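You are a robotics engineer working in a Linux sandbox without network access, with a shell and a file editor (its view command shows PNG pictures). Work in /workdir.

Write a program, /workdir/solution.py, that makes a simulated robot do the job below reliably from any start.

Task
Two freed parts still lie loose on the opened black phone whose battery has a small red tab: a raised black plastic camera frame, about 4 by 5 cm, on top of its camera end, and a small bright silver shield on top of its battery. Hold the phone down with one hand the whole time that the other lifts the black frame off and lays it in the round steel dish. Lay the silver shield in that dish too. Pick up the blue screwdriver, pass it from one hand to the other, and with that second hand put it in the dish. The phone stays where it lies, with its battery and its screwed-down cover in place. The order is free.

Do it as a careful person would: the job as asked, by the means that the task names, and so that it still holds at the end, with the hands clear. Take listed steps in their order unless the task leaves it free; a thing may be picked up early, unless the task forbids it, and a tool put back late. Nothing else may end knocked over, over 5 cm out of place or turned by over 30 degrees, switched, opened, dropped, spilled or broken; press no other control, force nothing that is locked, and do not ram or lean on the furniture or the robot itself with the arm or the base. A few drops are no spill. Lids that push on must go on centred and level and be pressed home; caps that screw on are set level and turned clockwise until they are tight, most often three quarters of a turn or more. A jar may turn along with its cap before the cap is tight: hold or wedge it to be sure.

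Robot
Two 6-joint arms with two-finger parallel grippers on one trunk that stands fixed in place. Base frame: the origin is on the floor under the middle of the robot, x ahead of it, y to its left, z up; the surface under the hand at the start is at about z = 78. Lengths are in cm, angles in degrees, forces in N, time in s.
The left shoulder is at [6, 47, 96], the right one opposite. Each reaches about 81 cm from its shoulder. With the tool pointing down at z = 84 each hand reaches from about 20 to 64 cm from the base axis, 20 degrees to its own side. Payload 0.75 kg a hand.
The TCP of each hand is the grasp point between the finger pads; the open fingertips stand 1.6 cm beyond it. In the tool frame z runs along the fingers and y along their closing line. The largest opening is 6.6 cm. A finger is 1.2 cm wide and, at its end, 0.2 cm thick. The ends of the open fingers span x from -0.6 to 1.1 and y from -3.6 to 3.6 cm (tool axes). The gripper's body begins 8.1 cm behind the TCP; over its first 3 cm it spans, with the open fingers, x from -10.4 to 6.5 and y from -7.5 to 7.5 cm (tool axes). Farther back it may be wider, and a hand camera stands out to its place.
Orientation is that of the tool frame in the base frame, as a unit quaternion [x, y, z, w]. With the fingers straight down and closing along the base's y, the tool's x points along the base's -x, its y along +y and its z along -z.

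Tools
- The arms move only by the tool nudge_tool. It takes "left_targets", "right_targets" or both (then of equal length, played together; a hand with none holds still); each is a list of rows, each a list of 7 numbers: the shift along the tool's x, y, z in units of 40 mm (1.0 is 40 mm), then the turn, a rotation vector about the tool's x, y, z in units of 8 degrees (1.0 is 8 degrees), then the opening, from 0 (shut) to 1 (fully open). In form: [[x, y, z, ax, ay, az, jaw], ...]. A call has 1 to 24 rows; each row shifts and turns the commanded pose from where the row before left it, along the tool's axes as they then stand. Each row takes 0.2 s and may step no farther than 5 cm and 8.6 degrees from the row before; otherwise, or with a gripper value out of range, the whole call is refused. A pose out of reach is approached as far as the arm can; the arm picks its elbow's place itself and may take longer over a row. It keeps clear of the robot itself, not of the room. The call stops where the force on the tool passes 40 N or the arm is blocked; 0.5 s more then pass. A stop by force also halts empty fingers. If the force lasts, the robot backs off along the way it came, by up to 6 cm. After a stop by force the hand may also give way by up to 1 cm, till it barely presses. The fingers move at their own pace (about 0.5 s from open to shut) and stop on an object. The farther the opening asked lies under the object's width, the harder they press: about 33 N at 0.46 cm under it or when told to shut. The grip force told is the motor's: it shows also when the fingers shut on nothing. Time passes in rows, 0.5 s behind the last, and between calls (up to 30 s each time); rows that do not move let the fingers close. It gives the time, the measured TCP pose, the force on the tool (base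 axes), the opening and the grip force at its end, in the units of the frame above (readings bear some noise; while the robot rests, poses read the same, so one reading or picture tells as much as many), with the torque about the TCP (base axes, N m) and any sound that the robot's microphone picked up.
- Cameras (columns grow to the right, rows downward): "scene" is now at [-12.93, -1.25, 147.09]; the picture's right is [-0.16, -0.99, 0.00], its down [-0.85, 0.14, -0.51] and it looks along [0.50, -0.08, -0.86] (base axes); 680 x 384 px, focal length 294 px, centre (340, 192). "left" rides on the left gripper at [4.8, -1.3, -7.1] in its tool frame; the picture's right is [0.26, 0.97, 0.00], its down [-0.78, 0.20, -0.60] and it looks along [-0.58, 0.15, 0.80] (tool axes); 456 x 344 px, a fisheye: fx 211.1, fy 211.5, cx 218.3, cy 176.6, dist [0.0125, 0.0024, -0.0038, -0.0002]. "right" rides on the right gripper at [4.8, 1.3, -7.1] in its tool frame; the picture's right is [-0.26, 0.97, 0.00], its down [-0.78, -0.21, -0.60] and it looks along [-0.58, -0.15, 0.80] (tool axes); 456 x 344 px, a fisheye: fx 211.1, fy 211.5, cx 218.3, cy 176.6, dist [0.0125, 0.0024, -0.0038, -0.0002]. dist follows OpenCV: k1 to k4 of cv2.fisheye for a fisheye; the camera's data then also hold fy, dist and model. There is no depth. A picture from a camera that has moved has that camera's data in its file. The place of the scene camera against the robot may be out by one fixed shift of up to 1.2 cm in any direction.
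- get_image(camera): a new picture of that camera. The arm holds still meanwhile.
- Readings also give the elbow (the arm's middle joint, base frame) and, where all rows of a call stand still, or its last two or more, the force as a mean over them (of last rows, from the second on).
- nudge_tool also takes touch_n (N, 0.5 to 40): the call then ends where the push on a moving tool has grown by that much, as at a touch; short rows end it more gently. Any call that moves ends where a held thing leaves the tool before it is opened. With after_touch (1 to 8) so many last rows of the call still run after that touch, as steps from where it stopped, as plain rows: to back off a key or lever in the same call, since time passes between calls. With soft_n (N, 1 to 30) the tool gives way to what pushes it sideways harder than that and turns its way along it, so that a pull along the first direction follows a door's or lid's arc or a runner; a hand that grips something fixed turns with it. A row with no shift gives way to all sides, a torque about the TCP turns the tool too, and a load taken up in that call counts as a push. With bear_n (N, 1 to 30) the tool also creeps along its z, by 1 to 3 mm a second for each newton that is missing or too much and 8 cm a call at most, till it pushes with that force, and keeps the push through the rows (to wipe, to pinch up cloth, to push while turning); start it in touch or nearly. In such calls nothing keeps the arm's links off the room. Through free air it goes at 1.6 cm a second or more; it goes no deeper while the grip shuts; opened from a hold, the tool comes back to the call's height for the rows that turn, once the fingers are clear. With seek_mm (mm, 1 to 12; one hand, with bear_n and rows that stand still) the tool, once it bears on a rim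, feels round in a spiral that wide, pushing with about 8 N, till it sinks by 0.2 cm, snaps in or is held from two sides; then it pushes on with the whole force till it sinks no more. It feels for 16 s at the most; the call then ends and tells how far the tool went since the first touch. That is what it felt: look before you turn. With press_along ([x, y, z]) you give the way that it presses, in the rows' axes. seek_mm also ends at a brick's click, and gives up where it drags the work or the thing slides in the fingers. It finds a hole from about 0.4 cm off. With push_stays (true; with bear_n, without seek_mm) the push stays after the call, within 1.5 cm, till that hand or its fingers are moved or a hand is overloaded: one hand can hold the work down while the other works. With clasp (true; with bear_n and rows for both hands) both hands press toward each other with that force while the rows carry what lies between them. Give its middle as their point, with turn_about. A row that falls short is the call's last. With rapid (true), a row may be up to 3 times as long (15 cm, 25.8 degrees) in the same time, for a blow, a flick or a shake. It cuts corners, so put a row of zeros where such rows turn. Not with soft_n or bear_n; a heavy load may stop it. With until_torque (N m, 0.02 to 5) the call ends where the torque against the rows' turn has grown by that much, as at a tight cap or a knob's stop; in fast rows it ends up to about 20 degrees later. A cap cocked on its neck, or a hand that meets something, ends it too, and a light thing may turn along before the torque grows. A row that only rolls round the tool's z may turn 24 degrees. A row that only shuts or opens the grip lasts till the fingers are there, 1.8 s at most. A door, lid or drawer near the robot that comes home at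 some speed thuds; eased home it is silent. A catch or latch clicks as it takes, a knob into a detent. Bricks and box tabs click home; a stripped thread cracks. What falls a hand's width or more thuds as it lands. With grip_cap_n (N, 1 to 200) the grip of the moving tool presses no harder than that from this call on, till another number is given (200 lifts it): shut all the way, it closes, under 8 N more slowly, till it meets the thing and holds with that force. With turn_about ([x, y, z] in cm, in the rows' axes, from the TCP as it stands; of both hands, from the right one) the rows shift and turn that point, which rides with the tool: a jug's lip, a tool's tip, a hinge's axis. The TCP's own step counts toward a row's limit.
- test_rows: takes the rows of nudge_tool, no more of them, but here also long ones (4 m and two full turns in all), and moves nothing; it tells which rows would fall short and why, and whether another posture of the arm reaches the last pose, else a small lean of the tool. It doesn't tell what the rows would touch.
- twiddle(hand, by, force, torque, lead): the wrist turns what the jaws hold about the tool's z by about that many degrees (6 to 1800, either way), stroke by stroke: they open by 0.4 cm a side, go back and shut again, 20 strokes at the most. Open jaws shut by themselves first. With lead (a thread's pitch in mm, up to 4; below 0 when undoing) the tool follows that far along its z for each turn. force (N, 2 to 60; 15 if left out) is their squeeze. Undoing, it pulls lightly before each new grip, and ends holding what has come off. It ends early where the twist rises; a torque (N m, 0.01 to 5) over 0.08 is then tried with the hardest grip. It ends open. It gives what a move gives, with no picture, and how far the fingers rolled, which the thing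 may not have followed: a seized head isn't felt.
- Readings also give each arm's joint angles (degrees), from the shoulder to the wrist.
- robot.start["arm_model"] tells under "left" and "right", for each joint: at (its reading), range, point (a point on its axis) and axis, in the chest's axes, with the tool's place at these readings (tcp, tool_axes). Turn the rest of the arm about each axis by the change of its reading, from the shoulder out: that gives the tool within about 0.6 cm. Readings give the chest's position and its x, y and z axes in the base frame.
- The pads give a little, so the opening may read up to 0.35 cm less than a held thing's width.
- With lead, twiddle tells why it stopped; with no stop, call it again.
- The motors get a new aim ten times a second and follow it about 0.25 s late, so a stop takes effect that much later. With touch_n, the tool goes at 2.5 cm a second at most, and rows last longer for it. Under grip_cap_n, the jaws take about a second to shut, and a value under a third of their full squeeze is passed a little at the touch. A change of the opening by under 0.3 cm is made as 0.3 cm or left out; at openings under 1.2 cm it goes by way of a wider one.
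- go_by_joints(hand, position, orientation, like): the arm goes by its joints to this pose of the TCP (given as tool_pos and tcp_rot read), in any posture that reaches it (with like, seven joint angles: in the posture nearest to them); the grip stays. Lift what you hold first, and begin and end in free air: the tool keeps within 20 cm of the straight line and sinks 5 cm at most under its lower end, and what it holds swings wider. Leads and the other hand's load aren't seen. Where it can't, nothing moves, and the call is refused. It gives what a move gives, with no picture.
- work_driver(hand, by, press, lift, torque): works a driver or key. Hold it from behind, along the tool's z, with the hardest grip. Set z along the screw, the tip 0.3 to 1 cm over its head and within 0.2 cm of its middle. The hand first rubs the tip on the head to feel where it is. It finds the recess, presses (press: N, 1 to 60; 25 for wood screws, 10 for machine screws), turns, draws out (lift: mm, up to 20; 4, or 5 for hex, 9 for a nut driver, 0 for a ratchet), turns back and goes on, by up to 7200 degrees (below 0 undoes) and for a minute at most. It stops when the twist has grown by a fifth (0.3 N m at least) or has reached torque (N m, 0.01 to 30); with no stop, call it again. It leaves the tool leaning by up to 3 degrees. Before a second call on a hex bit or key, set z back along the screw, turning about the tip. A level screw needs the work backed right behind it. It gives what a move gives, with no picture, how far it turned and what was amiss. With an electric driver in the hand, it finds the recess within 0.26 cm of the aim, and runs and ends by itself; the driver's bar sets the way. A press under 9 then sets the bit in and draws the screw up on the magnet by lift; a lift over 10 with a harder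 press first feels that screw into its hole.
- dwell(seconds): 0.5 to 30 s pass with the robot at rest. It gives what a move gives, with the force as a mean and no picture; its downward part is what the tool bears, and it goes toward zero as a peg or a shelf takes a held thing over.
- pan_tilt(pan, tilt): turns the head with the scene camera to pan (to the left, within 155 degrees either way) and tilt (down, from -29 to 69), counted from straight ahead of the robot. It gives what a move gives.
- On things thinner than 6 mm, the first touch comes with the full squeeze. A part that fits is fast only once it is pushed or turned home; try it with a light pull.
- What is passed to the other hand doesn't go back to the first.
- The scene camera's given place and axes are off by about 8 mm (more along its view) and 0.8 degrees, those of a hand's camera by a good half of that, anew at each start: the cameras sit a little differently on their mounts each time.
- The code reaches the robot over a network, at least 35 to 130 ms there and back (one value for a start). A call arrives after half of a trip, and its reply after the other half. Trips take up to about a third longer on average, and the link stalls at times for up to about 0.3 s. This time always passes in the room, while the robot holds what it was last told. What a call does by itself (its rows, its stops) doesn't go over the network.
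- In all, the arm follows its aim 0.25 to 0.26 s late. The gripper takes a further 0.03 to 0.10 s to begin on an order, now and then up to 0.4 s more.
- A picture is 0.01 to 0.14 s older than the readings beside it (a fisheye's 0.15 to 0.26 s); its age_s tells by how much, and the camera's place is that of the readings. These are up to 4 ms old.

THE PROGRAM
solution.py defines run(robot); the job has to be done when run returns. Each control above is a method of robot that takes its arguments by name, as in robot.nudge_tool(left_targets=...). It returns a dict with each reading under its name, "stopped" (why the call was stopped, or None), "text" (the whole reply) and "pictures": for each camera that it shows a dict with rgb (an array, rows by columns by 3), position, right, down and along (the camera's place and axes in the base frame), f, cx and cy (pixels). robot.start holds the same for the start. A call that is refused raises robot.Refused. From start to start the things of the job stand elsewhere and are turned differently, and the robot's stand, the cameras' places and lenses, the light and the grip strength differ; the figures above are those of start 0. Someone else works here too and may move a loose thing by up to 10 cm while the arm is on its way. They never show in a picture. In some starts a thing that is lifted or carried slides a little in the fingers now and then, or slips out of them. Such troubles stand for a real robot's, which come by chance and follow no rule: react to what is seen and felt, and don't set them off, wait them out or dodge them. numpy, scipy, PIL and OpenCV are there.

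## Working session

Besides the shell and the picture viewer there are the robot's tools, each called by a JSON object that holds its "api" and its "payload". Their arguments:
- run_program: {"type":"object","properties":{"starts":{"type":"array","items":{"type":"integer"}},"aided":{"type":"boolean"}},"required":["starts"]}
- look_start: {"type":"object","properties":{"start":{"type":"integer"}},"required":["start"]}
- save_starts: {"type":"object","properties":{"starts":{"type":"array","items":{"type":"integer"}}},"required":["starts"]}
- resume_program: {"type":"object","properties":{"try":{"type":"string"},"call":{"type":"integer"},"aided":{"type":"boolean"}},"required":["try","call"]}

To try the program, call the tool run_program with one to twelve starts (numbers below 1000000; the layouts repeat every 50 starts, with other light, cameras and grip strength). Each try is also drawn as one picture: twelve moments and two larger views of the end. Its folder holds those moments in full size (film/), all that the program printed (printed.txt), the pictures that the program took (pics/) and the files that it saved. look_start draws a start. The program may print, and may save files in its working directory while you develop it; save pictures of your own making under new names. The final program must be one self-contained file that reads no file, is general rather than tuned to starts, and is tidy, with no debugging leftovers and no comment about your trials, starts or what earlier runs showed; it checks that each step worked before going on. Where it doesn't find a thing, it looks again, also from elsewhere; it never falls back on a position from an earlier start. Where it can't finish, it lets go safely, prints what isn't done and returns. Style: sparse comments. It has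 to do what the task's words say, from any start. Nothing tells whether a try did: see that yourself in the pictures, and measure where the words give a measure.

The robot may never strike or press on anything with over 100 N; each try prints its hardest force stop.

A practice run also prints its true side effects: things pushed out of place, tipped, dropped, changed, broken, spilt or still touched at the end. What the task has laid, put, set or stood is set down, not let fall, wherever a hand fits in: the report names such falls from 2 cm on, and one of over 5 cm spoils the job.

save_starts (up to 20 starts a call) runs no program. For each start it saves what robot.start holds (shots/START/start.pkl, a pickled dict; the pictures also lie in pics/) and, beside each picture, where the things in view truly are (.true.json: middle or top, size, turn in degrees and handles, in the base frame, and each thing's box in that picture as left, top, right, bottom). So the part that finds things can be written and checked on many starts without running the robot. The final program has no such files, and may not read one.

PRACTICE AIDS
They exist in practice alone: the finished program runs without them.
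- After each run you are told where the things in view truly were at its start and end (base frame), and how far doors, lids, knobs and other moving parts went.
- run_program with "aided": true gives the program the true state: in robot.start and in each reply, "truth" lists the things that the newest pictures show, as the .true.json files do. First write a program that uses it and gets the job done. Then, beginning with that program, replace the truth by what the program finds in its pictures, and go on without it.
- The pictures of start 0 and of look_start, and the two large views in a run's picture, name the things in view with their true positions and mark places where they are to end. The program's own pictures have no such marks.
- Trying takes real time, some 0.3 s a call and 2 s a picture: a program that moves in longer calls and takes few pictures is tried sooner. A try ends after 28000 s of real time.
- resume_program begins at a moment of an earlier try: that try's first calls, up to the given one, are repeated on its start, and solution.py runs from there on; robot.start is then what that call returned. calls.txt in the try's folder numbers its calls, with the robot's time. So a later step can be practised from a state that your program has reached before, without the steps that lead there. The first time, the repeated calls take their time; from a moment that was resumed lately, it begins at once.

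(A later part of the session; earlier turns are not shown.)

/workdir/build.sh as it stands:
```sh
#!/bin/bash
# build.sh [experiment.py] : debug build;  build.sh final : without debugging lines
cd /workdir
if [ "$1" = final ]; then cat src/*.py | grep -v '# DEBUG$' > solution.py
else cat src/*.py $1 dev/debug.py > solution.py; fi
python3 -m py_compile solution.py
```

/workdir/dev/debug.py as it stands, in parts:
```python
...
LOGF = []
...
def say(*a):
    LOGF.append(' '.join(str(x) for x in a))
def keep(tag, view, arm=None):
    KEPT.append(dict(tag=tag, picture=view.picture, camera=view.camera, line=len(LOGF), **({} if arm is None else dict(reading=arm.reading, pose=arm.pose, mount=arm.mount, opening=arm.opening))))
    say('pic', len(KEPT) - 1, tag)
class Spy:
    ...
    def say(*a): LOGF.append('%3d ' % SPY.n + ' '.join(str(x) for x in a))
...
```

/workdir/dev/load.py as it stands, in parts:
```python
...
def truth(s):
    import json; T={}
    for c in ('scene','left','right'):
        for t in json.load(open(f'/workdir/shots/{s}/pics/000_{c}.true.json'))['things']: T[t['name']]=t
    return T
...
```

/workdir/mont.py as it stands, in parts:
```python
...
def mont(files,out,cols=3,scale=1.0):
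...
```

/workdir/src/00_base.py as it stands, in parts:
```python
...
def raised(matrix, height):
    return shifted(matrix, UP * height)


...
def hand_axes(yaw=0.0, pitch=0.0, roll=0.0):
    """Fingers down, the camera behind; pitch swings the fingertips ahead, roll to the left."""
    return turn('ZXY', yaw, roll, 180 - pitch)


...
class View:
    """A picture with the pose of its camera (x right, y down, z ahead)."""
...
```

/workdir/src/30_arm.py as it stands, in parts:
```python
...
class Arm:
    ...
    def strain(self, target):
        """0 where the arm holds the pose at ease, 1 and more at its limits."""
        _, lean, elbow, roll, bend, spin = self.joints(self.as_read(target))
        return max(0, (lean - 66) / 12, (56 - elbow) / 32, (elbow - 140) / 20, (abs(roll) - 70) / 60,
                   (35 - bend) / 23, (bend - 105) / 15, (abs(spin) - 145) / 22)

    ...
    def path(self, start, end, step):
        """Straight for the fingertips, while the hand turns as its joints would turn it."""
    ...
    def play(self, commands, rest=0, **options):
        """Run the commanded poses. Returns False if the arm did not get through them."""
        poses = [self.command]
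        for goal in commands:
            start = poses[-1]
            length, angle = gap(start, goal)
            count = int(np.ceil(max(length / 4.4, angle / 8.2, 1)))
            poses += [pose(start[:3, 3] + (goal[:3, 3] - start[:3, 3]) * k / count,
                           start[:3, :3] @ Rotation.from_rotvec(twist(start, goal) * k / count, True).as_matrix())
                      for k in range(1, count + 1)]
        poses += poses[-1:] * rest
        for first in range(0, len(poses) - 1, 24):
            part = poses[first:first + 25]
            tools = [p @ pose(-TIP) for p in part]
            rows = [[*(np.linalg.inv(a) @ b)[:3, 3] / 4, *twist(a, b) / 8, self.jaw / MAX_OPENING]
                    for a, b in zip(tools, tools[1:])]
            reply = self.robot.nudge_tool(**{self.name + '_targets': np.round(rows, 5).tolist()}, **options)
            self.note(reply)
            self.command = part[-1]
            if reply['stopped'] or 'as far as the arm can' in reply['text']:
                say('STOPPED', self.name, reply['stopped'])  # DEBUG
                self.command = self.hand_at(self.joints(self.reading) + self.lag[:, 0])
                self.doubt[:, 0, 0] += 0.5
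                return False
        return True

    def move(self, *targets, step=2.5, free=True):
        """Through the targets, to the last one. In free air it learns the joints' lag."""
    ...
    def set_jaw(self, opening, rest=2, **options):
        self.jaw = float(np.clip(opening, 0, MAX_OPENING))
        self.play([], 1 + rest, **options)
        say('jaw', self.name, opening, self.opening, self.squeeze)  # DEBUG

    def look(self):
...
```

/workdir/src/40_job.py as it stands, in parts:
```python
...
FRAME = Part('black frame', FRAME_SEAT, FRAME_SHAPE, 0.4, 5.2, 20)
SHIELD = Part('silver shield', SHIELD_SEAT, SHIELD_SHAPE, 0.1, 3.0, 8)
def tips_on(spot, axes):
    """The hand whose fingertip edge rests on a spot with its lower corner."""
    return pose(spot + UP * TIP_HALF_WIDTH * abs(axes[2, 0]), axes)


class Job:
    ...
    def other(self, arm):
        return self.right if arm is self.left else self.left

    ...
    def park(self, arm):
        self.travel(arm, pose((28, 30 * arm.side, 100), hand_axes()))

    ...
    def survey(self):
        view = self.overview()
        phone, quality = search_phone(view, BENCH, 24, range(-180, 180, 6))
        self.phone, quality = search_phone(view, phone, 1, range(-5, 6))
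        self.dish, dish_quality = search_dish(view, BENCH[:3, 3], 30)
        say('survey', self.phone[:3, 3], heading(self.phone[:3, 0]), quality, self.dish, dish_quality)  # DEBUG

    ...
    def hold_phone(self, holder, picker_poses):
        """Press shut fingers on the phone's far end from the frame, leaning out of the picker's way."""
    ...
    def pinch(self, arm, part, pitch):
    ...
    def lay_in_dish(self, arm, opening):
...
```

View /workdir/v/a.png

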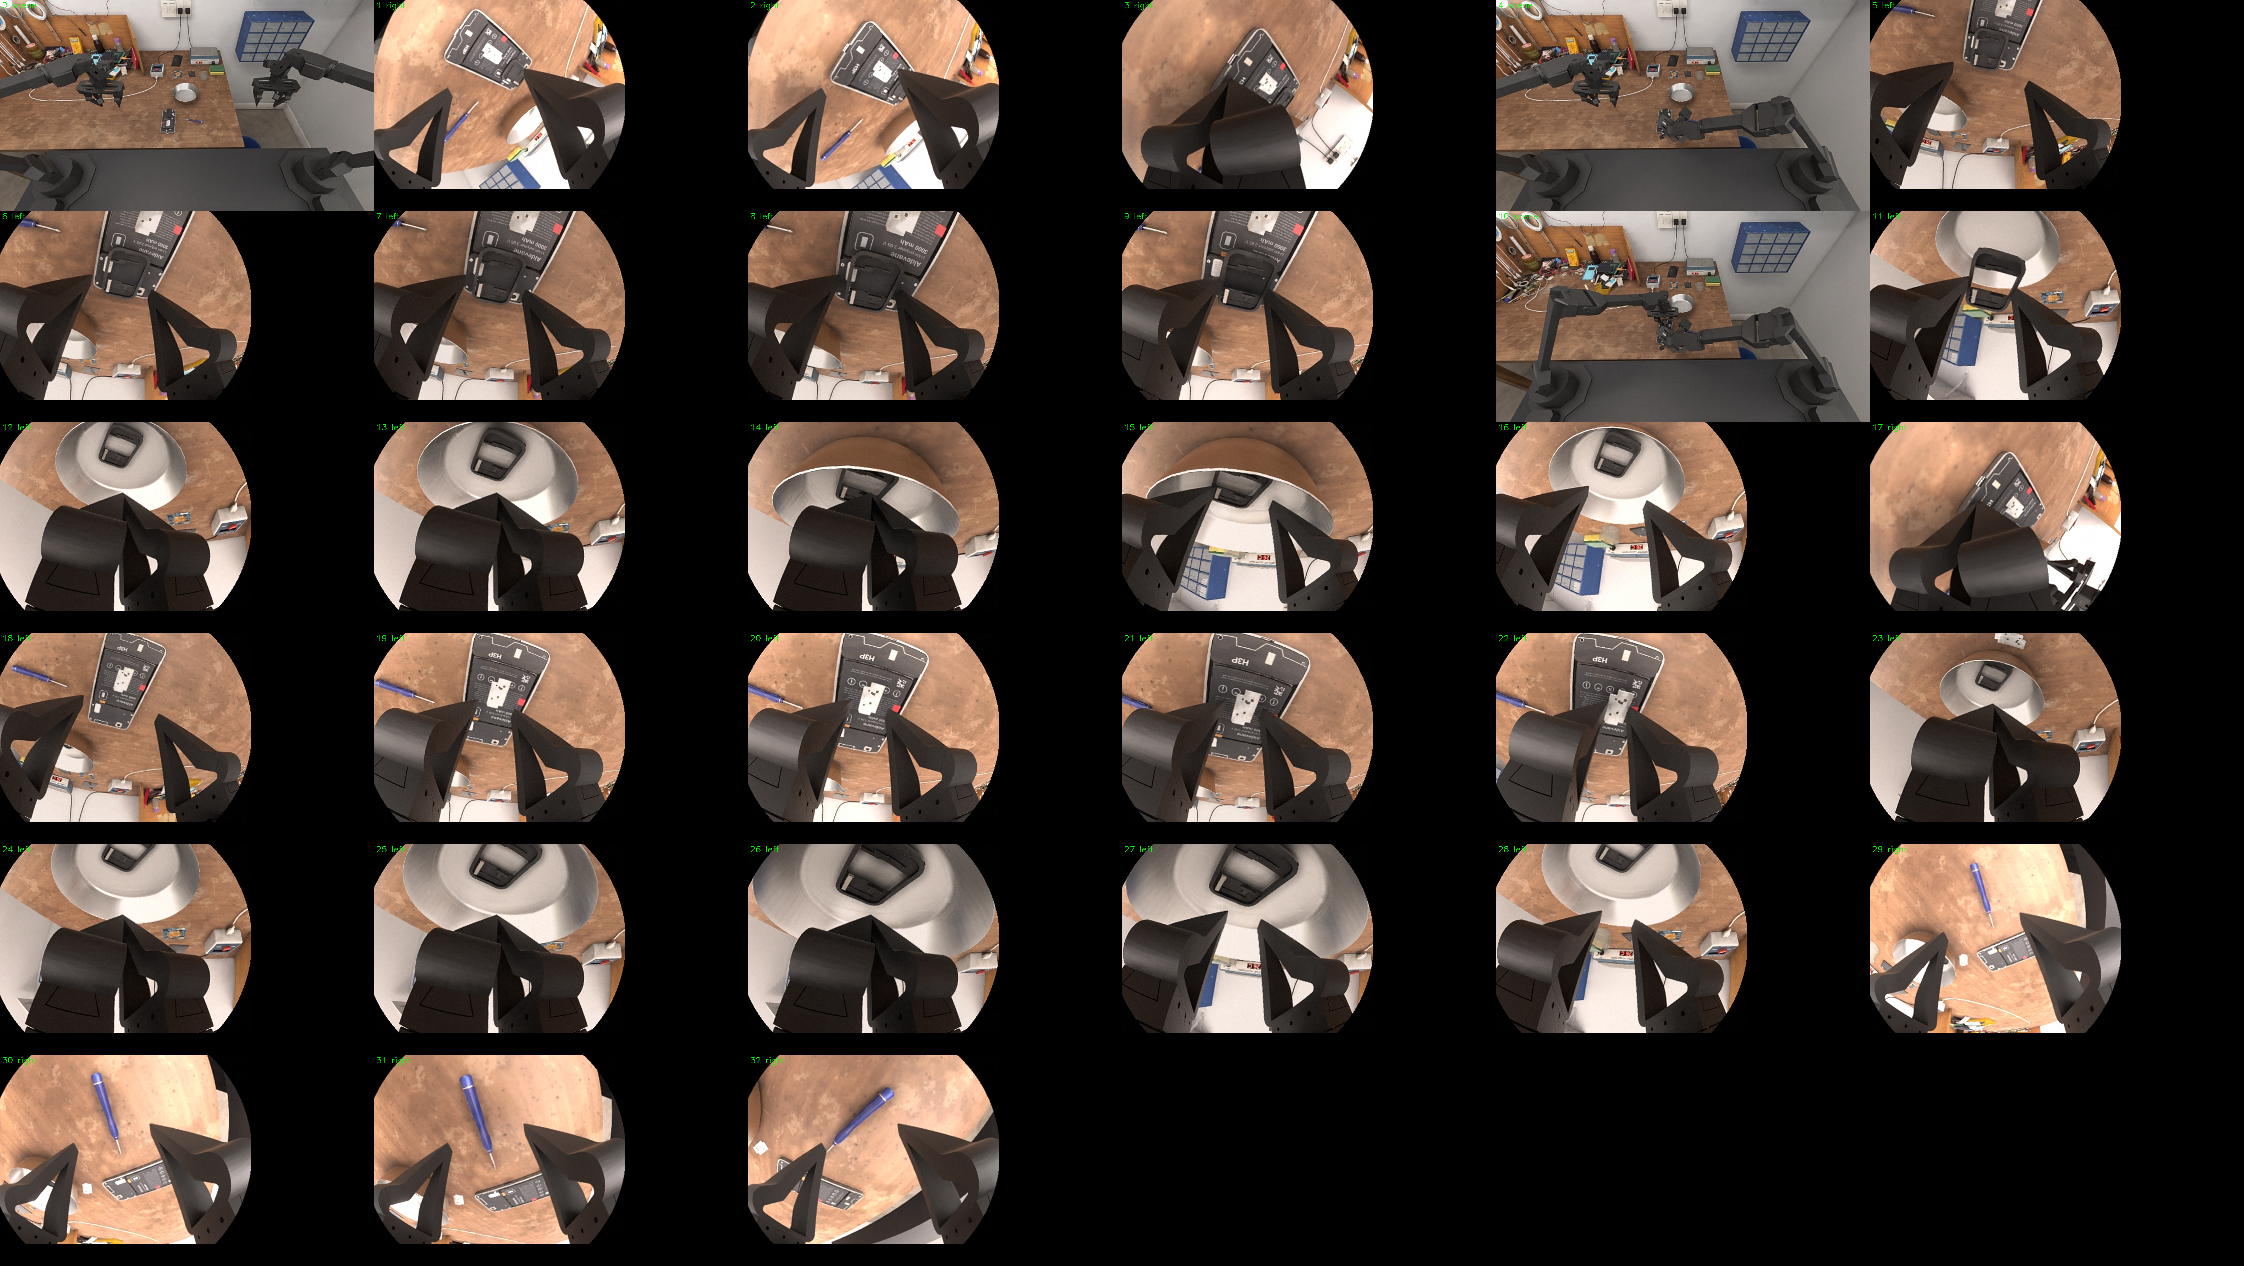

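```bash
cd /workdir && cat > dev/zoom.py <<'E'
import sys,pickle,cv2,numpy as np
sys.path.append('/workdir'); from mont import mont
run=sys.argv[1];K=pickle.load(open(f'/workdir/runs/{run}/kept.pkl','rb'));cols=int(sys.argv[2]);sc=float(sys.argv[3]);x0,y0,x1,y1=map(int,sys.argv[4].split(','))
ims=[]
for i in map(int,sys.argv[5:]):
    im=K[i]['picture']['rgb'][y0:y1,x0:x1,::-1].astype(np.float32)/255
    im=(im**0.6*255).astype(np.uint8);im=cv2.resize(im,None,fx=sc,fy=sc,interpolation=cv2.INTER_CUBIC);cv2.putText(im,f"{i}",(3,14),0,.5,(0,255,0),1);ims.append(im)
mont(ims,'/workdir/v/a.png',cols,1)
E
rm -f v/a.png; python3 dev/zoom.py 009_start0 3 3.2 120,40,320,210 8 9 11 21 22 27; cat runs/009_start0/calls.txt | sed -n '30,42p;76,82p' | cut -c1-150
```

```text
30 42.2 s dwell
31 42.2 s get_image
32 44.9 s nudge_tool
33 46.9 s nudge_tool
34 47.9 s dwell
35 48.0 s get_image
36 49.1 s pan_tilt
37 49.2 s get_image
38 53.0 s nudge_tool
39 54.1 s dwell
40 54.2 s get_image
41 57.0 s nudge_tool
42 58.1 s dwell
76 100.1 s get_image
77 103.1 s nudge_tool
78 105.1 s nudge_tool
79 106.2 s dwell
80 106.2 s get_image
81 110.5 s nudge_tool
82 111.6 s dwell
```

View /workdir/v/a.png

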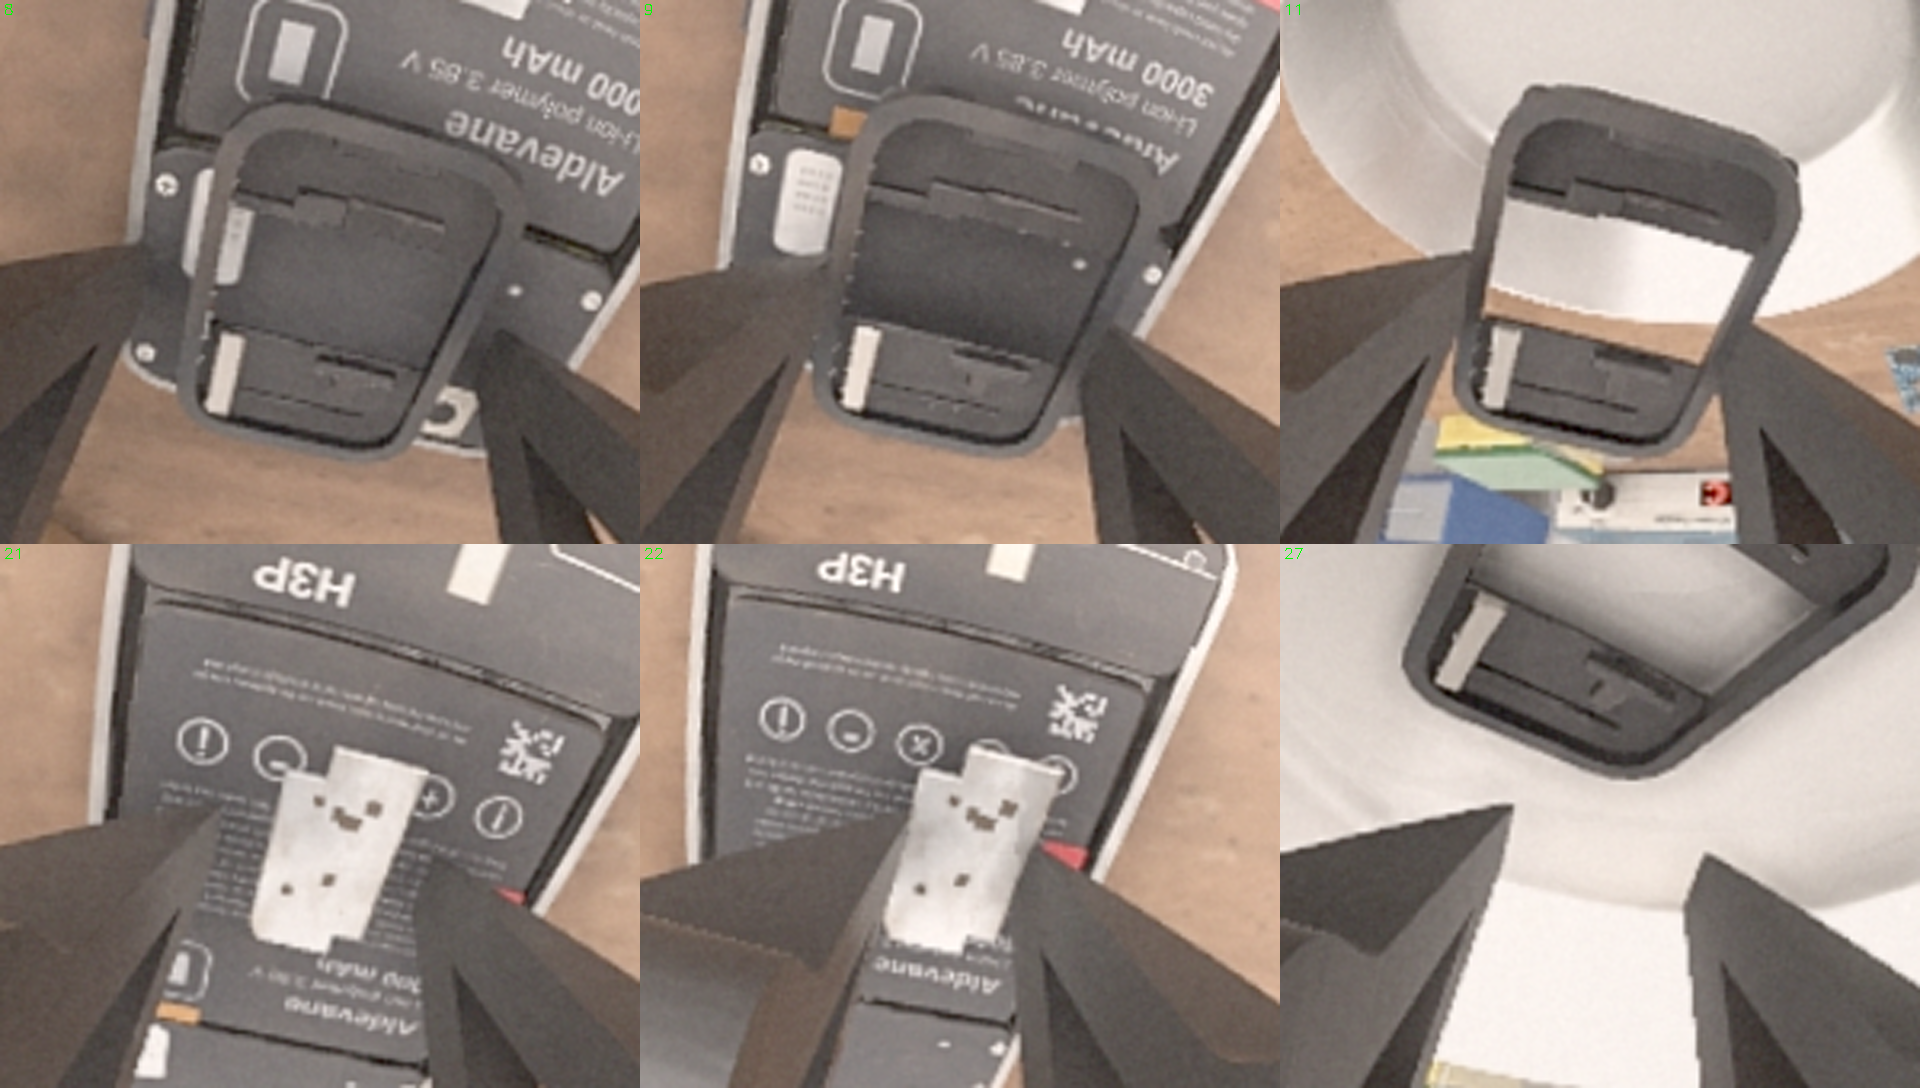

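```bash
cd /workdir && cat > dev/e7.py <<'E'
def run(robot):
    print(list(robot.start.keys()))
    def snap(tag):
        r = robot.get_image(camera='left'); keep(tag, View(r['pictures']['left']))
        t = robot.truth.get('camera frame'); d = robot.dwell(seconds=.5)
        print(tag, d['time'], d['left_grip_width'], d['left_grasp_force'], d['left_tool_pos'], t and (t['centre'], t['tilt']))
    snap('0')
    for i in range(3):
        robot.dwell(seconds=12); snap('wait')
    for i in range(6):
        s = 1 if i % 2 == 0 else -1
        r = robot.nudge_tool(left_targets=[[0, 0, -.25 * s, 0, 0, 0, 0]] * 4); print(r['stopped']); snap('ud')
E
./build.sh dev/e7.py
```

```text
(no output)
```

{"api": "resume_program", "payload": {"try": "009_start0", "call": 33, "aided": true}}

```text
start 0: the program ran to its end; ended at 105 s after 29 calls; force stops 0; side effects: phone is still touched; camera bezel is still touched; camera bezel does not stay where it was left; picture: runs/010_start0/film.png
truly, at the start (base frame, cm): opened phone middle [36.0, 10.0, 78.4], turned -90.0 degrees; camera frame middle [40.9, 9.5, 78.9], turned -90.0 degrees; steel parts dish middle [53.9, 0.9, 80.1], turned -1.0 degrees; shield can middle [34.5, 10.0, 78.8], turned -90.0 degrees; blue screwdriver middle [36.1, -3.0, 78.5], turned 166.0 degrees; phone battery middle [35.1, 10.0, 78.5], turned -90.0 degrees; board cover middle [41.1, 10.0, 78.6], turned -90.0 degrees
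truly, at the end (base frame, cm): opened phone middle [36.1, 10.0, 78.4], turned -93.0 degrees; camera frame middle [40.8, 9.2, 82.1], turned -91.0 degrees; steel parts dish middle [53.9, 0.9, 80.1], turned -1.0 degrees; shield can middle [34.6, 10.1, 78.8], turned -93.0 degrees; blue screwdriver middle [36.1, -3.0, 78.5], turned 166.0 degrees; board cover middle [41.1, 9.7, 78.6], turned -93.0 degrees; phone battery middle [35.2, 10.0, 78.5], turned -93.0 degrees; phone power button middle [37.0, 6.2, 78.4], slid to -0.0 (shut 0.0, open 0.1); usb plug middle [71.1, 20.0, 79.1], turned -90.0 degrees; customer's board middle [75.0, 6.0, 78.1], turned -90.0 degrees; charger switch middle [74.8, 20.0, 82.0], turned to -9.0 degrees (shut -9.0, open 9.0); small plastic cup middle [70.5, -11.0, 80.0], turned -90.0 degrees; customer's battery middle [75.0, -3.5, 78.2], turned -84.0 degrees; bench charger middle [77.1, 20.0, 79.8], turned -90.0 degrees
truly, parts that move: phone power button slides from 0 (shut) to 1 (open) mm: -0 at the start, -0 to -0 on the way, -0 at the end; charger switch turns from -9 (shut) to 9 (open) degrees: -9 at the start, -9 to -9 on the way, -9 at the end
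['stopped', 'text', 'time', 'left_tool_pos', 'left_tcp_rot', 'left_wrist_force', 'left_mean force', 'left_wrist_torque', 'left_grip_width', 'left_grasp_force', 'left_joint angles', 'left_elbow', 'right_tool_pos', 'right_tcp_rot', 'right_wrist_force', 'right_mean force', 'right_wrist_torque', 'right_grip_width', 'right_grasp_force', 'right_joint angles', 'right_elbow', "left joints allow a turn about the tool's z of", 'chest position', 'chest axes', 'head pan, tilt', 'truth', 'pictures', 'arm_model']
0 48.0 3.91 19.2 [40.8, 10.49, 81.45] ([40.5, 10.0, 79.8], 2)
wait 61.8 3.91 18.6 [40.91, 10.21, 82.07] ([40.6, 9.7, 80.4], 1)
wait 75.6 3.91 18.6 [40.96, 10.1, 82.33] ([40.6, 9.6, 80.7], 1)
wait 89.3 3.91 19.3 [40.96, 10.06, 82.47] ([40.7, 9.6, 80.8], 1)
None
ud 91.9 3.91 19.2 [40.37, 10.51, 85.49] ([40.1, 10.0, 83.8], 2)
None
ud 94.5 3.91 19.0 [41.04, 9.84, 83.73] ([40.7, 9.3, 82.2], 1)
None
ud 97.0 3.91 18.9 [40.34, 10.49, 85.37] ([40.1, 10.0, 83.7], 2)
None
ud 99.6 3.91 18.8 [41.09, 9.68, 83.73] ([40.8, 9.1, 82.2], 1)
None
ud 102.2 3.91 18.5 [40.43, 10.54, 85.47] ([40.2, 10.1, 83.8], 2)
None
ud 104.7 3.91 19.0 [41.05, 9.73, 83.75] ([40.8, 9.1, 82.2], 1)
```

```bash
cd /workdir && sed -i 's/self.command = self.hand_at(self.joints(self.reading) + self.lag\[:, 0\])/self.command = self.reading/' src/30_arm.py && cat > dev/e6.py <<'E'
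def run(robot):
    job = Job(robot)
    L, R = job.arms
    for a in job.arms: job.park(a)
    job.survey()
    picker = min(job.arms, key=lambda a: np.linalg.norm(job.dish - a.shoulder))
    holder = job.other(picker)
    def pitch_for(part):
        return next(p for p in (0, 5, 10, 15, 20, 25) if picker.strain(raised(job.phone @ part.seat @ tips_on(np.zeros(3), hand_axes(0, p)), 3)) < 0.7)
    pitch = pitch_for(FRAME); print('pitch', pitch, picker.name)
    grasp = job.phone @ FRAME.seat @ tips_on(np.zeros(3), hand_axes(0, pitch))
    job.hold_phone(holder, [raised(grasp, h) for h in (0, 3, 6)])
    job.pinch(picker, FRAME, pitch)
    job.lay_in_dish(picker, 4.6)
    job.look(holder); say(holder.place, holder.force)
    holder.move(raised(holder.pose, 4), step=.5, free=False); job.holder = None
    job.park(holder)
    picker.set_jaw(6.6)
    pitch = pitch_for(SHIELD); print('pitch', pitch)
    job.pinch(picker, SHIELD, pitch)
    job.lay_in_dish(picker, 2.6)
    job.park(picker)
    print([l for l in LOGF if 'STOPPED' in l])
E
./build.sh dev/e6.py
```

```text
(no output)
```

{"api": "run_program", "payload": {"starts": [0,3,4,5,7,9], "aided": true}}

```text
start 0: the program ran to its end; ended at 132 s after 95 calls; force stops 0; side effects: camera bezel tipped; camera bezel was dropped, not set down; camera frame was let fall 7 cm into its place; picture: runs/011_start0/film.png
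truly, at the start (base frame, cm): opened phone middle [36.0, 10.0, 78.4], turned -90.0 degrees; camera frame middle [40.9, 9.5, 78.9], turned -90.0 degrees; steel parts dish middle [53.9, 0.9, 80.1], turned -1.0 degrees; shield can middle [34.5, 10.0, 78.8], turned -90.0 degrees; blue screwdriver middle [36.1, -3.0, 78.5], turned 166.0 degrees; phone battery middle [35.1, 10.0, 78.5], turned -90.0 degrees; board cover middle [41.1, 10.0, 78.6], turned -90.0 degrees
truly, at the end (base frame, cm): opened phone middle [36.4, 9.9, 78.4], turned -92.0 degrees; camera frame middle [45.3, 5.8, 78.6], turned 7.0 degrees; steel parts dish middle [53.9, 0.9, 80.1], turned -1.0 degrees; shield can middle [46.5, 6.7, 78.6], turned -46.0 degrees; blue screwdriver middle [36.1, -3.0, 78.5], turned 166.0 degrees; phone battery middle [35.5, 10.0, 78.5], turned -92.0 degrees; board cover middle [41.5, 9.7, 78.6], turned -92.0 degrees
truly, parts that move: phone power button slides from 0 (shut) to 1 (open) mm: -0 at the start, -0 to -0 on the way, -0 at the end; charger switch turns from -9 (shut) to 9 (open) degrees: -9 at the start, -9 to -9 on the way, -9 at the end; heater knob turns from 0 (shut) to 120 (open) degrees: 0 at the start, 0 to 0 on the way, 0 at the end
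pitch 0 left
pitch 0
[' 34 STOPPED left stopped in row 10 (left hand): the held thing left the tool; the commanded pose is now the measured one', ' 76 STOPPED left stopped in row 11 (left hand): the held thing left the tool; the commanded pose is now the measured one']

start 3: the program ran to its end; ended at 128 s after 92 calls; force stops 0; side effects: none; picture: runs/011_start3/film.png
truly, at the start (base frame, cm): opened phone middle [36.0, 10.0, 78.4], turned -90.0 degrees; camera frame middle [40.9, 9.5, 78.9], turned -90.0 degrees; steel parts dish middle [60.4, 5.6, 80.1], turned -67.0 degrees; shield can middle [34.5, 10.0, 78.8], turned -90.0 degrees; blue screwdriver middle [29.8, -6.5, 78.5], turned -84.0 degrees; phone battery middle [35.1, 10.0, 78.5], turned -90.0 degrees; board cover middle [41.1, 10.0, 78.6], turned -90.0 degrees
truly, at the end (base frame, cm): opened phone middle [36.3, 9.4, 78.4], turned -94.0 degrees; camera frame middle [58.9, 6.1, 78.6], turned -129.0 degrees; steel parts dish middle [60.4, 5.6, 80.1], turned -67.0 degrees; shield can middle [49.2, 5.8, 78.1], turned -115.0 degrees; blue screwdriver middle [29.8, -6.5, 78.5], turned -84.0 degrees; phone battery middle [35.4, 9.5, 78.5], turned -94.0 degrees; board cover middle [41.4, 9.1, 78.6], turned -94.0 degrees
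truly, parts that move: phone power button slides from 0 (shut) to 1 (open) mm: -0 at the start, -0 to -0 on the way, -0 at the end; charger switch turns from -9 (shut) to 9 (open) degrees: -9 at the start, -9 to -9 on the way, -9 at the end; heater knob turns from 0 (shut) to 120 (open) degrees: 0 at the start, 0 to 0 on the way, 0 at the end
pitch 0 left
pitch 0
[' 73 STOPPED left stopped in row 13 (left hand): the held thing left the tool; the commanded pose is now the measured one']

start 4: the program crashed; ended at 6 s after 4 calls; force stops 0; side effects: none; picture: runs/011_start4/film.png
truly, at the start (base frame, cm): opened phone middle [36.0, 5.0, 78.4], turned -90.0 degrees; camera frame middle [40.9, 4.5, 78.9], turned -90.0 degrees; steel parts dish middle [56.4, -1.9, 80.1], turned -16.0 degrees; shield can middle [34.5, 5.0, 78.8], turned -90.0 degrees; blue screwdriver middle [33.7, -11.7, 78.5], turned -11.0 degrees; phone battery middle [35.1, 5.0, 78.5], turned -90.0 degrees; board cover middle [41.1, 5.0, 78.6], turned -90.0 degrees
truly, at the end (base frame, cm): opened phone middle [36.0, 5.0, 78.4], turned -90.0 degrees; camera frame middle [40.9, 4.5, 78.9], turned -90.0 degrees; steel parts dish middle [56.4, -1.9, 80.1], turned -16.0 degrees; shield can middle [34.5, 5.0, 78.8], turned -90.0 degrees; blue screwdriver middle [33.7, -11.7, 78.5], turned -11.0 degrees; phone battery middle [35.1, 5.0, 78.5], turned -90.0 degrees; board cover middle [41.1, 5.0, 78.6], turned -90.0 degrees
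Traceback (most recent call last):
  File "solution.py", line 829, in run
    _run(SPY)
    ~~~~^^^^^
  File "solution.py", line 786, in run
    pitch = pitch_for(FRAME); print('pitch', pitch, picker.name)
  File "solution.py", line 785, in pitch_for
    return next(p for p in (0, 5, 10, 15, 20, 25) if picker.strain(raised(job.phone @ part.seat @ tips_on(np.zeros(3), hand_axes(0, p)), 3)) < 0.7)
StopIteration

start 5: the program ran to its end; ended at 126 s after 94 calls; force stops 0; side effects: camera bezel tipped; camera bezel was dropped, not set down; camera frame was let fall 7 cm into its place; picture: runs/011_start5/film.png
truly, at the start (base frame, cm): opened phone middle [36.0, 5.0, 78.4], turned -90.0 degrees; camera frame middle [40.9, 4.5, 78.9], turned -90.0 degrees; steel parts dish middle [57.2, 5.4, 80.1], turned -105.0 degrees; shield can middle [34.5, 5.0, 78.8], turned -90.0 degrees; blue screwdriver middle [44.7, -8.2, 78.5], turned 11.0 degrees; phone battery middle [35.1, 5.0, 78.5], turned -90.0 degrees; board cover middle [41.1, 5.0, 78.6], turned -90.0 degrees; small plastic cup middle [70.5, -16.0, 80.0], turned -90.0 degrees
truly, at the end (base frame, cm): opened phone middle [36.5, 4.3, 78.4], turned -93.0 degrees; camera frame middle [48.3, 9.5, 78.2], turned -179.0 degrees; steel parts dish middle [57.2, 5.4, 80.1], turned -105.0 degrees; shield can middle [47.2, 5.4, 78.3], turned 6.0 degrees; blue screwdriver middle [44.7, -8.2, 78.5], turned 11.0 degrees; phone battery middle [35.6, 4.4, 78.5], turned -93.0 degrees; board cover middle [41.5, 4.0, 78.6], turned -93.0 degrees
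truly, parts that move: charger switch turns from -9 (shut) to 9 (open) degrees: -9 at the start, -9 to -9 on the way, -9 at the end; phone power button slides from 0 (shut) to 1 (open) mm: -0 at the start, -0 to -0 on the way, -0 at the end
pitch 0 left
pitch 0
[' 32 STOPPED left stopped in row 9 (left hand): the held thing left the tool; the commanded pose is now the measured one', ' 75 STOPPED left stopped in row 16 (left hand): the held thing left the tool; the commanded pose is now the measured one']

start 7: the program ran to its end; ended at 131 s after 97 calls; force stops 0; side effects: none; picture: runs/011_start7/film.png
truly, at the start (base frame, cm): opened phone middle [36.0, 10.0, 78.4], turned -90.0 degrees; camera frame middle [40.9, 9.5, 78.9], turned -90.0 degrees; steel parts dish middle [54.5, -0.5, 80.1], turned 165.0 degrees; shield can middle [34.5, 10.0, 78.8], turned -90.0 degrees; blue screwdriver middle [36.3, -1.3, 78.5], turned -39.0 degrees; phone battery middle [35.1, 10.0, 78.5], turned -90.0 degrees; board cover middle [41.1, 10.0, 78.6], turned -90.0 degrees; small plastic cup middle [70.5, -11.0, 80.0], turned -90.0 degrees
truly, at the end (base frame, cm): opened phone middle [36.0, 9.4, 78.4], turned -93.0 degrees; camera frame middle [53.6, 0.2, 78.6], turned -134.0 degrees; steel parts dish middle [54.5, -0.5, 80.1], turned 165.0 degrees; shield can middle [54.3, -1.9, 78.9], turned -146.0 degrees; blue screwdriver middle [36.3, -1.3, 78.5], turned -39.0 degrees; phone battery middle [35.1, 9.5, 78.5], turned -93.0 degrees; board cover middle [41.1, 9.1, 78.6], turned -93.0 degrees
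truly, parts that move: phone power button slides from 0 (shut) to 1 (open) mm: -0 at the start, -0 to -0 on the way, -0 at the end; charger switch turns from -9 (shut) to 9 (open) degrees: -9 at the start, -9 to -9 on the way, -9 at the end; heater knob turns from 0 (shut) to 120 (open) degrees: 0 at the start, 0 to 0 on the way, 0 at the end
pitch 0 left
pitch 0
[]

start 9: the program crashed; ended at 51 s after 34 calls; force stops 0; side effects: phone is still touched; camera bezel was dropped, not set down; camera frame was let fall 7 cm into its place; picture: runs/011_start9/film.png
truly, at the start (base frame, cm): opened phone middle [36.0, 5.0, 78.4], turned -90.0 degrees; camera frame middle [40.9, 4.5, 78.9], turned -90.0 degrees; steel parts dish middle [55.9, 2.1, 80.1], turned -39.0 degrees; shield can middle [34.5, 5.0, 78.8], turned -90.0 degrees; blue screwdriver middle [34.7, -10.1, 78.5], turned -94.0 degrees; phone battery middle [35.1, 5.0, 78.5], turned -90.0 degrees; board cover middle [41.1, 5.0, 78.6], turned -90.0 degrees; small plastic cup middle [70.5, -16.0, 80.0], turned -90.0 degrees
truly, at the end (base frame, cm): opened phone middle [36.3, 4.9, 78.4], turned -93.0 degrees; camera frame middle [42.7, 4.3, 78.9], turned -93.0 degrees; steel parts dish middle [55.9, 2.1, 80.1], turned -39.0 degrees; shield can middle [34.8, 5.0, 78.8], turned -93.0 degrees; blue screwdriver middle [34.7, -10.1, 78.5], turned -94.0 degrees; phone battery middle [35.4, 5.0, 78.5], turned -93.0 degrees; phone power button middle [37.3, 1.2, 78.4], slid to -0.0 (shut 0.0, open 0.1); board cover middle [41.4, 4.6, 78.6], turned -93.0 degrees; customer's board middle [75.0, 1.0, 78.1], turned -90.0 degrees; small plastic cup middle [70.5, -16.0, 80.0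], turned -90.0 degrees; customer's battery middle [75.0, -8.5, 78.2], turned -84.0 degrees; bench charger middle [77.1, 15.0, 79.8], turned -90.0 degrees; tape scrap middle [72.6, 38.2, 78.1], turned -175.0 degrees
truly, parts that move: charger switch turns from -9 (shut) to 9 (open) degrees: -9 at the start, -9 to -9 on the way, -9 at the end; phone power button slides from 0 (shut) to 1 (open) mm: -0 at the start, -0 to -0 on the way, -0 at the end
pitch 0 left
Traceback (most recent call last):
  File "solution.py", line 829, in run
    _run(SPY)
    ~~~~^^^^^
  File "solution.py", line 790, in run
    job.lay_in_dish(picker, 4.6)
    ~~~~~~~~~~~~~~~^^^^^^^^^^^^^
  File "solution.py", line 758, in lay_in_dish
    self.fix_on_dish(arm)
    ~~~~~~~~~~~~~~~~^^^^^
  File "solution.py", line 681, in fix_on_dish
    raise Trouble('the dish is not in view')
<run_path>.Trouble: the dish is not in view
```

```bash
cd /workdir && for s in 9 5 7 3; do echo == $s; grep -v 'pic \|quality' runs/011_start$s/log.txt | cut -c1-170 | awk '/jaw left 0/{c=5} c>0{print;c--}' ; done; cat > dev/e7.py <<'E'
def run(robot):
    def go(tag, rows, **k):
        r = robot.nudge_tool(left_targets=rows, **k)
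        print(tag, r['time'], r['left_tool_pos'], r['left_grip_width'], r['left_grasp_force'], r['stopped'])
        return r['stopped']
    for i in range(7):
        if go('up', [[0, 0, -.125, 0, 0, 0, 0]] * 4): return
    for i in range(5):
        if go('fwd', [[-.125, 0, 0, 0, 0, 0, 0]] * 4): return
    for i in range(3):
        if go('tilt', [[0, 0, 0, 0, -.3, 0, 0]] * 4): return
E
./build.sh dev/e7.py
```

```text
== 9
 28 jaw left 0 3.92 18.7
 29 move left to [40.43  4.66 80.7 ] off [-0.19  0.25 -1.14] 1.2 F [-2.49  3.39 -8.35] w 3.92 strain 0.4
 32    [call 32] nudge_tool stopped in row 6 (left hand): the held thing left the tool; the commanded pose is now the measured one
 32 STOPPED left stopped in row 6 (left hand): the held thing left the tool; the commanded pose is now the measured one
 32 move left to [52.37  4.69 87.83] off [-8.92  0.27 -2.06] 41.1 F [-6.6  7.6 -2.5] w 0.61 strain 0
== 5
 28 jaw left 0 3.92 16.3
 29 move left to [40.87  4.78 80.7 ] off [-0.2   0.35 -1.23] 1.5 F [ 0.28  0.22 -8.37] w 3.92 strain 0.27
 32    [call 32] nudge_tool stopped in row 9 (left hand): the held thing left the tool; the commanded pose is now the measured one
 32 STOPPED left stopped in row 9 (left hand): the held thing left the tool; the commanded pose is now the measured one
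 32 move left to [54.72  9.05 87.62] off [-3.41 -0.82 -1.68] 10.3 F [-11.8  11.   -2.9] w 0.0 strain 0
 71 jaw left 0 1.75 7.6
 72 move left to [34.64  5.26 80.7 ] off [-0.15  0.5  -1.14] 1.4 F [-0.24  0.1  -8.45] w 1.75 strain 0
 75    [call 75] nudge_tool stopped in row 16 (left hand): the held thing left the tool; the commanded pose is now the measured one
 75 STOPPED left stopped in row 16 (left hand): the held thing left the tool; the commanded pose is now the measured one
 75 move left to [54.2   5.2  87.24] off [-1.26  0.08 -0.14] 4.0 F [-4.   3.9 -2.4] w 0.05 strain 0
== 7
 33 jaw left 0 3.92 19.1
 34 move left to [40.21 10.35 80.7 ] off [-0.08  0.42 -1.04] 1.7 F [-1.1   2.55 -8.49] w 3.92 strain 0
 37 move left to [51.88  4.46 87.83] off [-0.22  0.09 -0.31] 0.7 F [ 0.66 -1.38  5.21] w 3.92 strain 0
 39 fix left shift [0.   0.   0.04] [-0.06 -0.67  0.05] dish [53.42  0.62 82.3 ]
 39 lay 2.2941464717832467 [-0.67  0.67 -2.47] [ 0.41 -0.4  -0.82] [-44.34  60.02  56.99  -0.02  27.99   0.02] 0.7677476369661101
 74 jaw left 0 1.75 5.6
 75 move left to [33.74 10.83 80.7 ] off [-0.27  0.17 -0.68] 0.9 F [-1.63  1.91 -8.83] w 1.75 strain 0
 78 move left to [52.04  1.8  87.36] off [-0.09  0.03 -0.14] 0.3 F [-15.71  12.33   1.84] w 1.75 strain 0.11
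 80 fix left shift [0.   0.   0.11] [-1.35 -0.33  1.13] dish [53.36  0.5  82.3 ]
 80 lay 2.108448942603531 [ 0.02 -1.53 -2.94] [ 0.37 -0.52 -0.77] [-43.09  63.27  53.89 -17.84  24.44  25.09] 0.6480133123526467
== 3
 28 jaw left 0 3.92 19.1
 29 move left to [41.33  8.93 80.7 ] off [-0.24  0.43 -1.15] 1.4 F [-0.03  0.95 -8.47] w 3.92 strain 0
 32 move left to [59.93  7.45 88.03] off [-0.17  0.04 -0.3 ] 0.5 F [-19.02  13.41   0.87] w 3.92 strain 0.09
 34 fix left shift [0.   0.   0.18] [-0.82 -0.32  0.67] dish [60.14  4.74 82.3 ]
 34 lay 2.4573985398968334 [-0.66  0.68 -2.47] [ 0.45 -0.35 -0.82] [-37.85  65.16  46.75  -0.14  33.09   0.23] 0.7149684707348766
 69 jaw left 0 1.76 6.6
 70 move left to [35.03  9.45 80.7 ] off [-0.08  0.28 -0.85] 0.9 F [-1.67  3.04 -8.93] w 1.76 strain 0
 73    [call 73] nudge_tool stopped in row 13 (left hand): the held thing left the tool; the commanded pose is now the measured one
 73 STOPPED left stopped in row 13 (left hand): the held thing left the tool; the commanded pose is now the measured one
 73 move left to [58.56  5.8  87.36] off [-0.38  0.07 -0.09] 0.8 F [ 2.4 -2.2  0.7] w 0.0 strain 0.13
```

{"api": "resume_program", "payload": {"try": "011_start9", "call": 29}}

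```text
start 9: the program ran to its end; ended at 51 s after 3 calls; force stops 0; side effects: phone is still touched; camera bezel was dropped, not set down; camera frame was let fall 5 cm into its place; picture: runs/012_start9/film.png
truly, at the start (base frame, cm): opened phone middle [36.0, 5.0, 78.4], turned -90.0 degrees; camera frame middle [40.9, 4.5, 78.9], turned -90.0 degrees; steel parts dish middle [55.9, 2.1, 80.1], turned -39.0 degrees; shield can middle [34.5, 5.0, 78.8], turned -90.0 degrees; blue screwdriver middle [34.7, -10.1, 78.5], turned -94.0 degrees; phone battery middle [35.1, 5.0, 78.5], turned -90.0 degrees; board cover middle [41.1, 5.0, 78.6], turned -90.0 degrees; small plastic cup middle [70.5, -16.0, 80.0], turned -90.0 degrees
truly, at the end (base frame, cm): opened phone middle [36.3, 4.9, 78.4], turned -93.0 degrees; camera frame middle [40.7, 4.5, 78.9], turned -91.0 degrees; steel parts dish middle [55.9, 2.1, 80.1], turned -39.0 degrees; shield can middle [34.8, 5.0, 78.8], turned -93.0 degrees; blue screwdriver middle [34.7, -10.1, 78.5], turned -94.0 degrees; phone battery middle [35.4, 4.9, 78.5], turned -93.0 degrees; board cover middle [41.4, 4.6, 78.6], turned -93.0 degrees; customer's board middle [75.0, 1.0, 78.1], turned -90.0 degrees; small plastic cup middle [70.5, -16.0, 80.0], turned -90.0 degrees; customer's battery middle [75.0, -8.5, 78.2], turned -84.0 degrees; bench charger middle [77.1, 15.0, 79.8], turned -90.0 degrees
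up 47.2 [41.81, 5.13, 83.01] 3.92 18.7 None
up 48.6 [41.84, 4.97, 85.08] 3.92 18.6 None
up 51.0 [41.73, 4.82, 87.52] 0.0 14.5 stopped in row 4 (left hand): the held thing left the tool; the commanded pose is now the measured one
```

{"api": "resume_program", "payload": {"try": "011_start5", "call": 29}}

```text
start 5: the program ran to its end; ended at 54 s after 7 calls; force stops 0; side effects: phone is still touched; camera bezel was dropped, not set down; camera frame was let fall 12 cm into its place; picture: runs/013_start5/film.png
truly, at the start (base frame, cm): opened phone middle [36.0, 5.0, 78.4], turned -90.0 degrees; camera frame middle [40.9, 4.5, 78.9], turned -90.0 degrees; steel parts dish middle [57.2, 5.4, 80.1], turned -105.0 degrees; shield can middle [34.5, 5.0, 78.8], turned -90.0 degrees; blue screwdriver middle [44.7, -8.2, 78.5], turned 11.0 degrees; phone battery middle [35.1, 5.0, 78.5], turned -90.0 degrees; board cover middle [41.1, 5.0, 78.6], turned -90.0 degrees; small plastic cup middle [70.5, -16.0, 80.0], turned -90.0 degrees
truly, at the end (base frame, cm): opened phone middle [36.4, 4.9, 78.4], turned -93.0 degrees; camera frame middle [40.7, 4.5, 78.9], turned -93.0 degrees; steel parts dish middle [57.2, 5.4, 80.1], turned -105.0 degrees; shield can middle [34.8, 5.1, 78.8], turned -93.0 degrees; blue screwdriver middle [44.7, -8.2, 78.5], turned 11.0 degrees; phone battery middle [35.5, 5.0, 78.5], turned -93.0 degrees; board cover middle [41.4, 4.6, 78.6], turned -93.0 degrees; charger switch middle [74.8, 15.0, 82.0], turned to -9.0 degrees (shut -9.0, open 9.0); customer's board middle [75.0, 1.0, 78.1], turned -90.0 degrees; small plastic cup middle [70.5, -16.0, 80.0], turned -90.0 degrees; customer's battery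 middle [75.0, -8.5, 78.2], turned -84.0 degrees; bench charger middle [77.1, 15.0, 79.8], turned -90.0 degrees
truly, parts that move: charger switch turns from -9 (shut) to 9 (open) degrees: -9 at the start, -9 to -9 on the way, -9 at the end
up 44.8 [41.32, 5.03, 82.94] 3.92 16.5 None
up 46.2 [41.32, 4.91, 84.93] 3.92 16.5 None
up 47.5 [41.28, 4.84, 86.93] 3.92 16.0 None
up 48.9 [41.26, 4.79, 88.93] 3.92 16.2 None
up 50.2 [41.21, 4.67, 90.84] 3.92 16.4 None
up 51.6 [41.25, 4.58, 92.93] 3.92 16.3 None
up 53.6 [41.17, 4.43, 95.58] 0.0 8.3 stopped in row 4 (left hand): the held thing left the tool; the commanded pose is now the measured one
```

{"api": "resume_program", "payload": {"try": "011_start3", "call": 70}}

```text
start 3: the program ran to its end; ended at 119 s after 15 calls; force stops 0; side effects: steel shield is still touched; picture: runs/014_start3/film.png
truly, at the start (base frame, cm): opened phone middle [36.0, 10.0, 78.4], turned -90.0 degrees; camera frame middle [40.9, 9.5, 78.9], turned -90.0 degrees; steel parts dish middle [60.4, 5.6, 80.1], turned -67.0 degrees; shield can middle [34.5, 10.0, 78.8], turned -90.0 degrees; blue screwdriver middle [29.8, -6.5, 78.5], turned -84.0 degrees; phone battery middle [35.1, 10.0, 78.5], turned -90.0 degrees; board cover middle [41.1, 10.0, 78.6], turned -90.0 degrees
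truly, at the end (base frame, cm): opened phone middle [36.3, 9.4, 78.4], turned -94.0 degrees; camera frame middle [59.4, 6.5, 78.6], turned -128.0 degrees; steel parts dish middle [60.4, 5.6, 80.1], turned -67.0 degrees; shield can middle [45.4, 8.8, 94.3], turned -95.0 degrees; blue screwdriver middle [29.8, -6.5, 78.5], turned -84.0 degrees; board cover middle [41.4, 9.1, 78.6], turned -94.0 degrees; phone battery middle [35.4, 9.5, 78.5], turned -94.0 degrees; usb plug middle [71.1, 20.0, 79.1], turned -90.0 degrees; charger switch middle [74.8, 20.0, 82.0], turned to -9.0 degrees (shut -9.0, open 9.0); customer's board middle [75.0, 6.0, 78.1], turned -90.0 degrees; small plastic cup middle [70.5, -11.0, 80.0], turned -90.0 degrees; customer's battery middle [75.0, -3.5, 78.2], turned -84.0 degrees; bench charger middle [77.1, 20.0, 79.8], turned -90.0 degrees
truly, parts that move: heater knob turns from 0 (shut) to 120 (open) degrees: 0 at the start, 0 to 0 on the way, 0 at the end; charger switch turns from -9 (shut) to 9 (open) degrees: -9 at the start, -9 to -9 on the way, -9 at the end
up 99.7 [35.27, 10.87, 83.49] 1.76 6.8 None
up 101.0 [35.33, 10.78, 85.48] 1.76 7.0 None
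up 102.5 [35.35, 10.74, 87.44] 1.76 6.7 None
up 103.8 [35.37, 10.65, 89.53] 1.76 6.6 None
up 105.4 [35.44, 10.54, 91.47] 1.76 7.0 None
up 106.8 [35.48, 10.47, 93.39] 1.76 6.8 None
up 108.2 [35.44, 10.39, 95.41] 1.76 7.3 None
fwd 109.6 [37.19, 10.07, 97.3] 1.76 6.8 None
fwd 111.0 [39.19, 9.87, 97.33] 1.76 6.8 None
fwd 112.4 [41.22, 9.71, 97.34] 1.76 6.4 None
fwd 113.8 [43.2, 9.44, 97.39] 1.76 6.7 None
fwd 115.2 [45.24, 9.29, 97.39] 1.76 7.0 None
tilt 116.5 [45.53, 9.33, 95.5] 1.76 7.4 None
tilt 117.9 [45.54, 9.33, 95.55] 1.76 6.7 None
tilt 119.3 [45.52, 9.34, 95.7] 1.76 6.7 None
```

```bash
cd /workdir && cat > dev/e7.py <<'E'
CAP = 200
def run(robot):
    def go(tag, rows, **k):
        r = robot.nudge_tool(left_targets=rows, **k)
        t = robot.get_image(camera='left'); keep(tag, View(t['pictures']['left'])); t = robot.truth['camera frame']
        print(tag, r['time'], r['left_tool_pos'], r['left_grip_width'], r['left_grasp_force'], r['stopped'], t['centre'], t['tilt'])
        return r['stopped']
    go('shut', [[0] * 7] * 7, grip_cap_n=CAP)
    for i in range(8):
        if go('up', [[0, 0, -.125, 0, 0, 0, 0]] * 4): return
    for i in range(6):
        if go('side', [[.5 * (-1) ** i, 0, 0, 0, 0, 0, 0]] * 4): return
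E
./build.sh dev/e7.py; cp solution.py /tmp/s200.py
```

```text
(no output)
```

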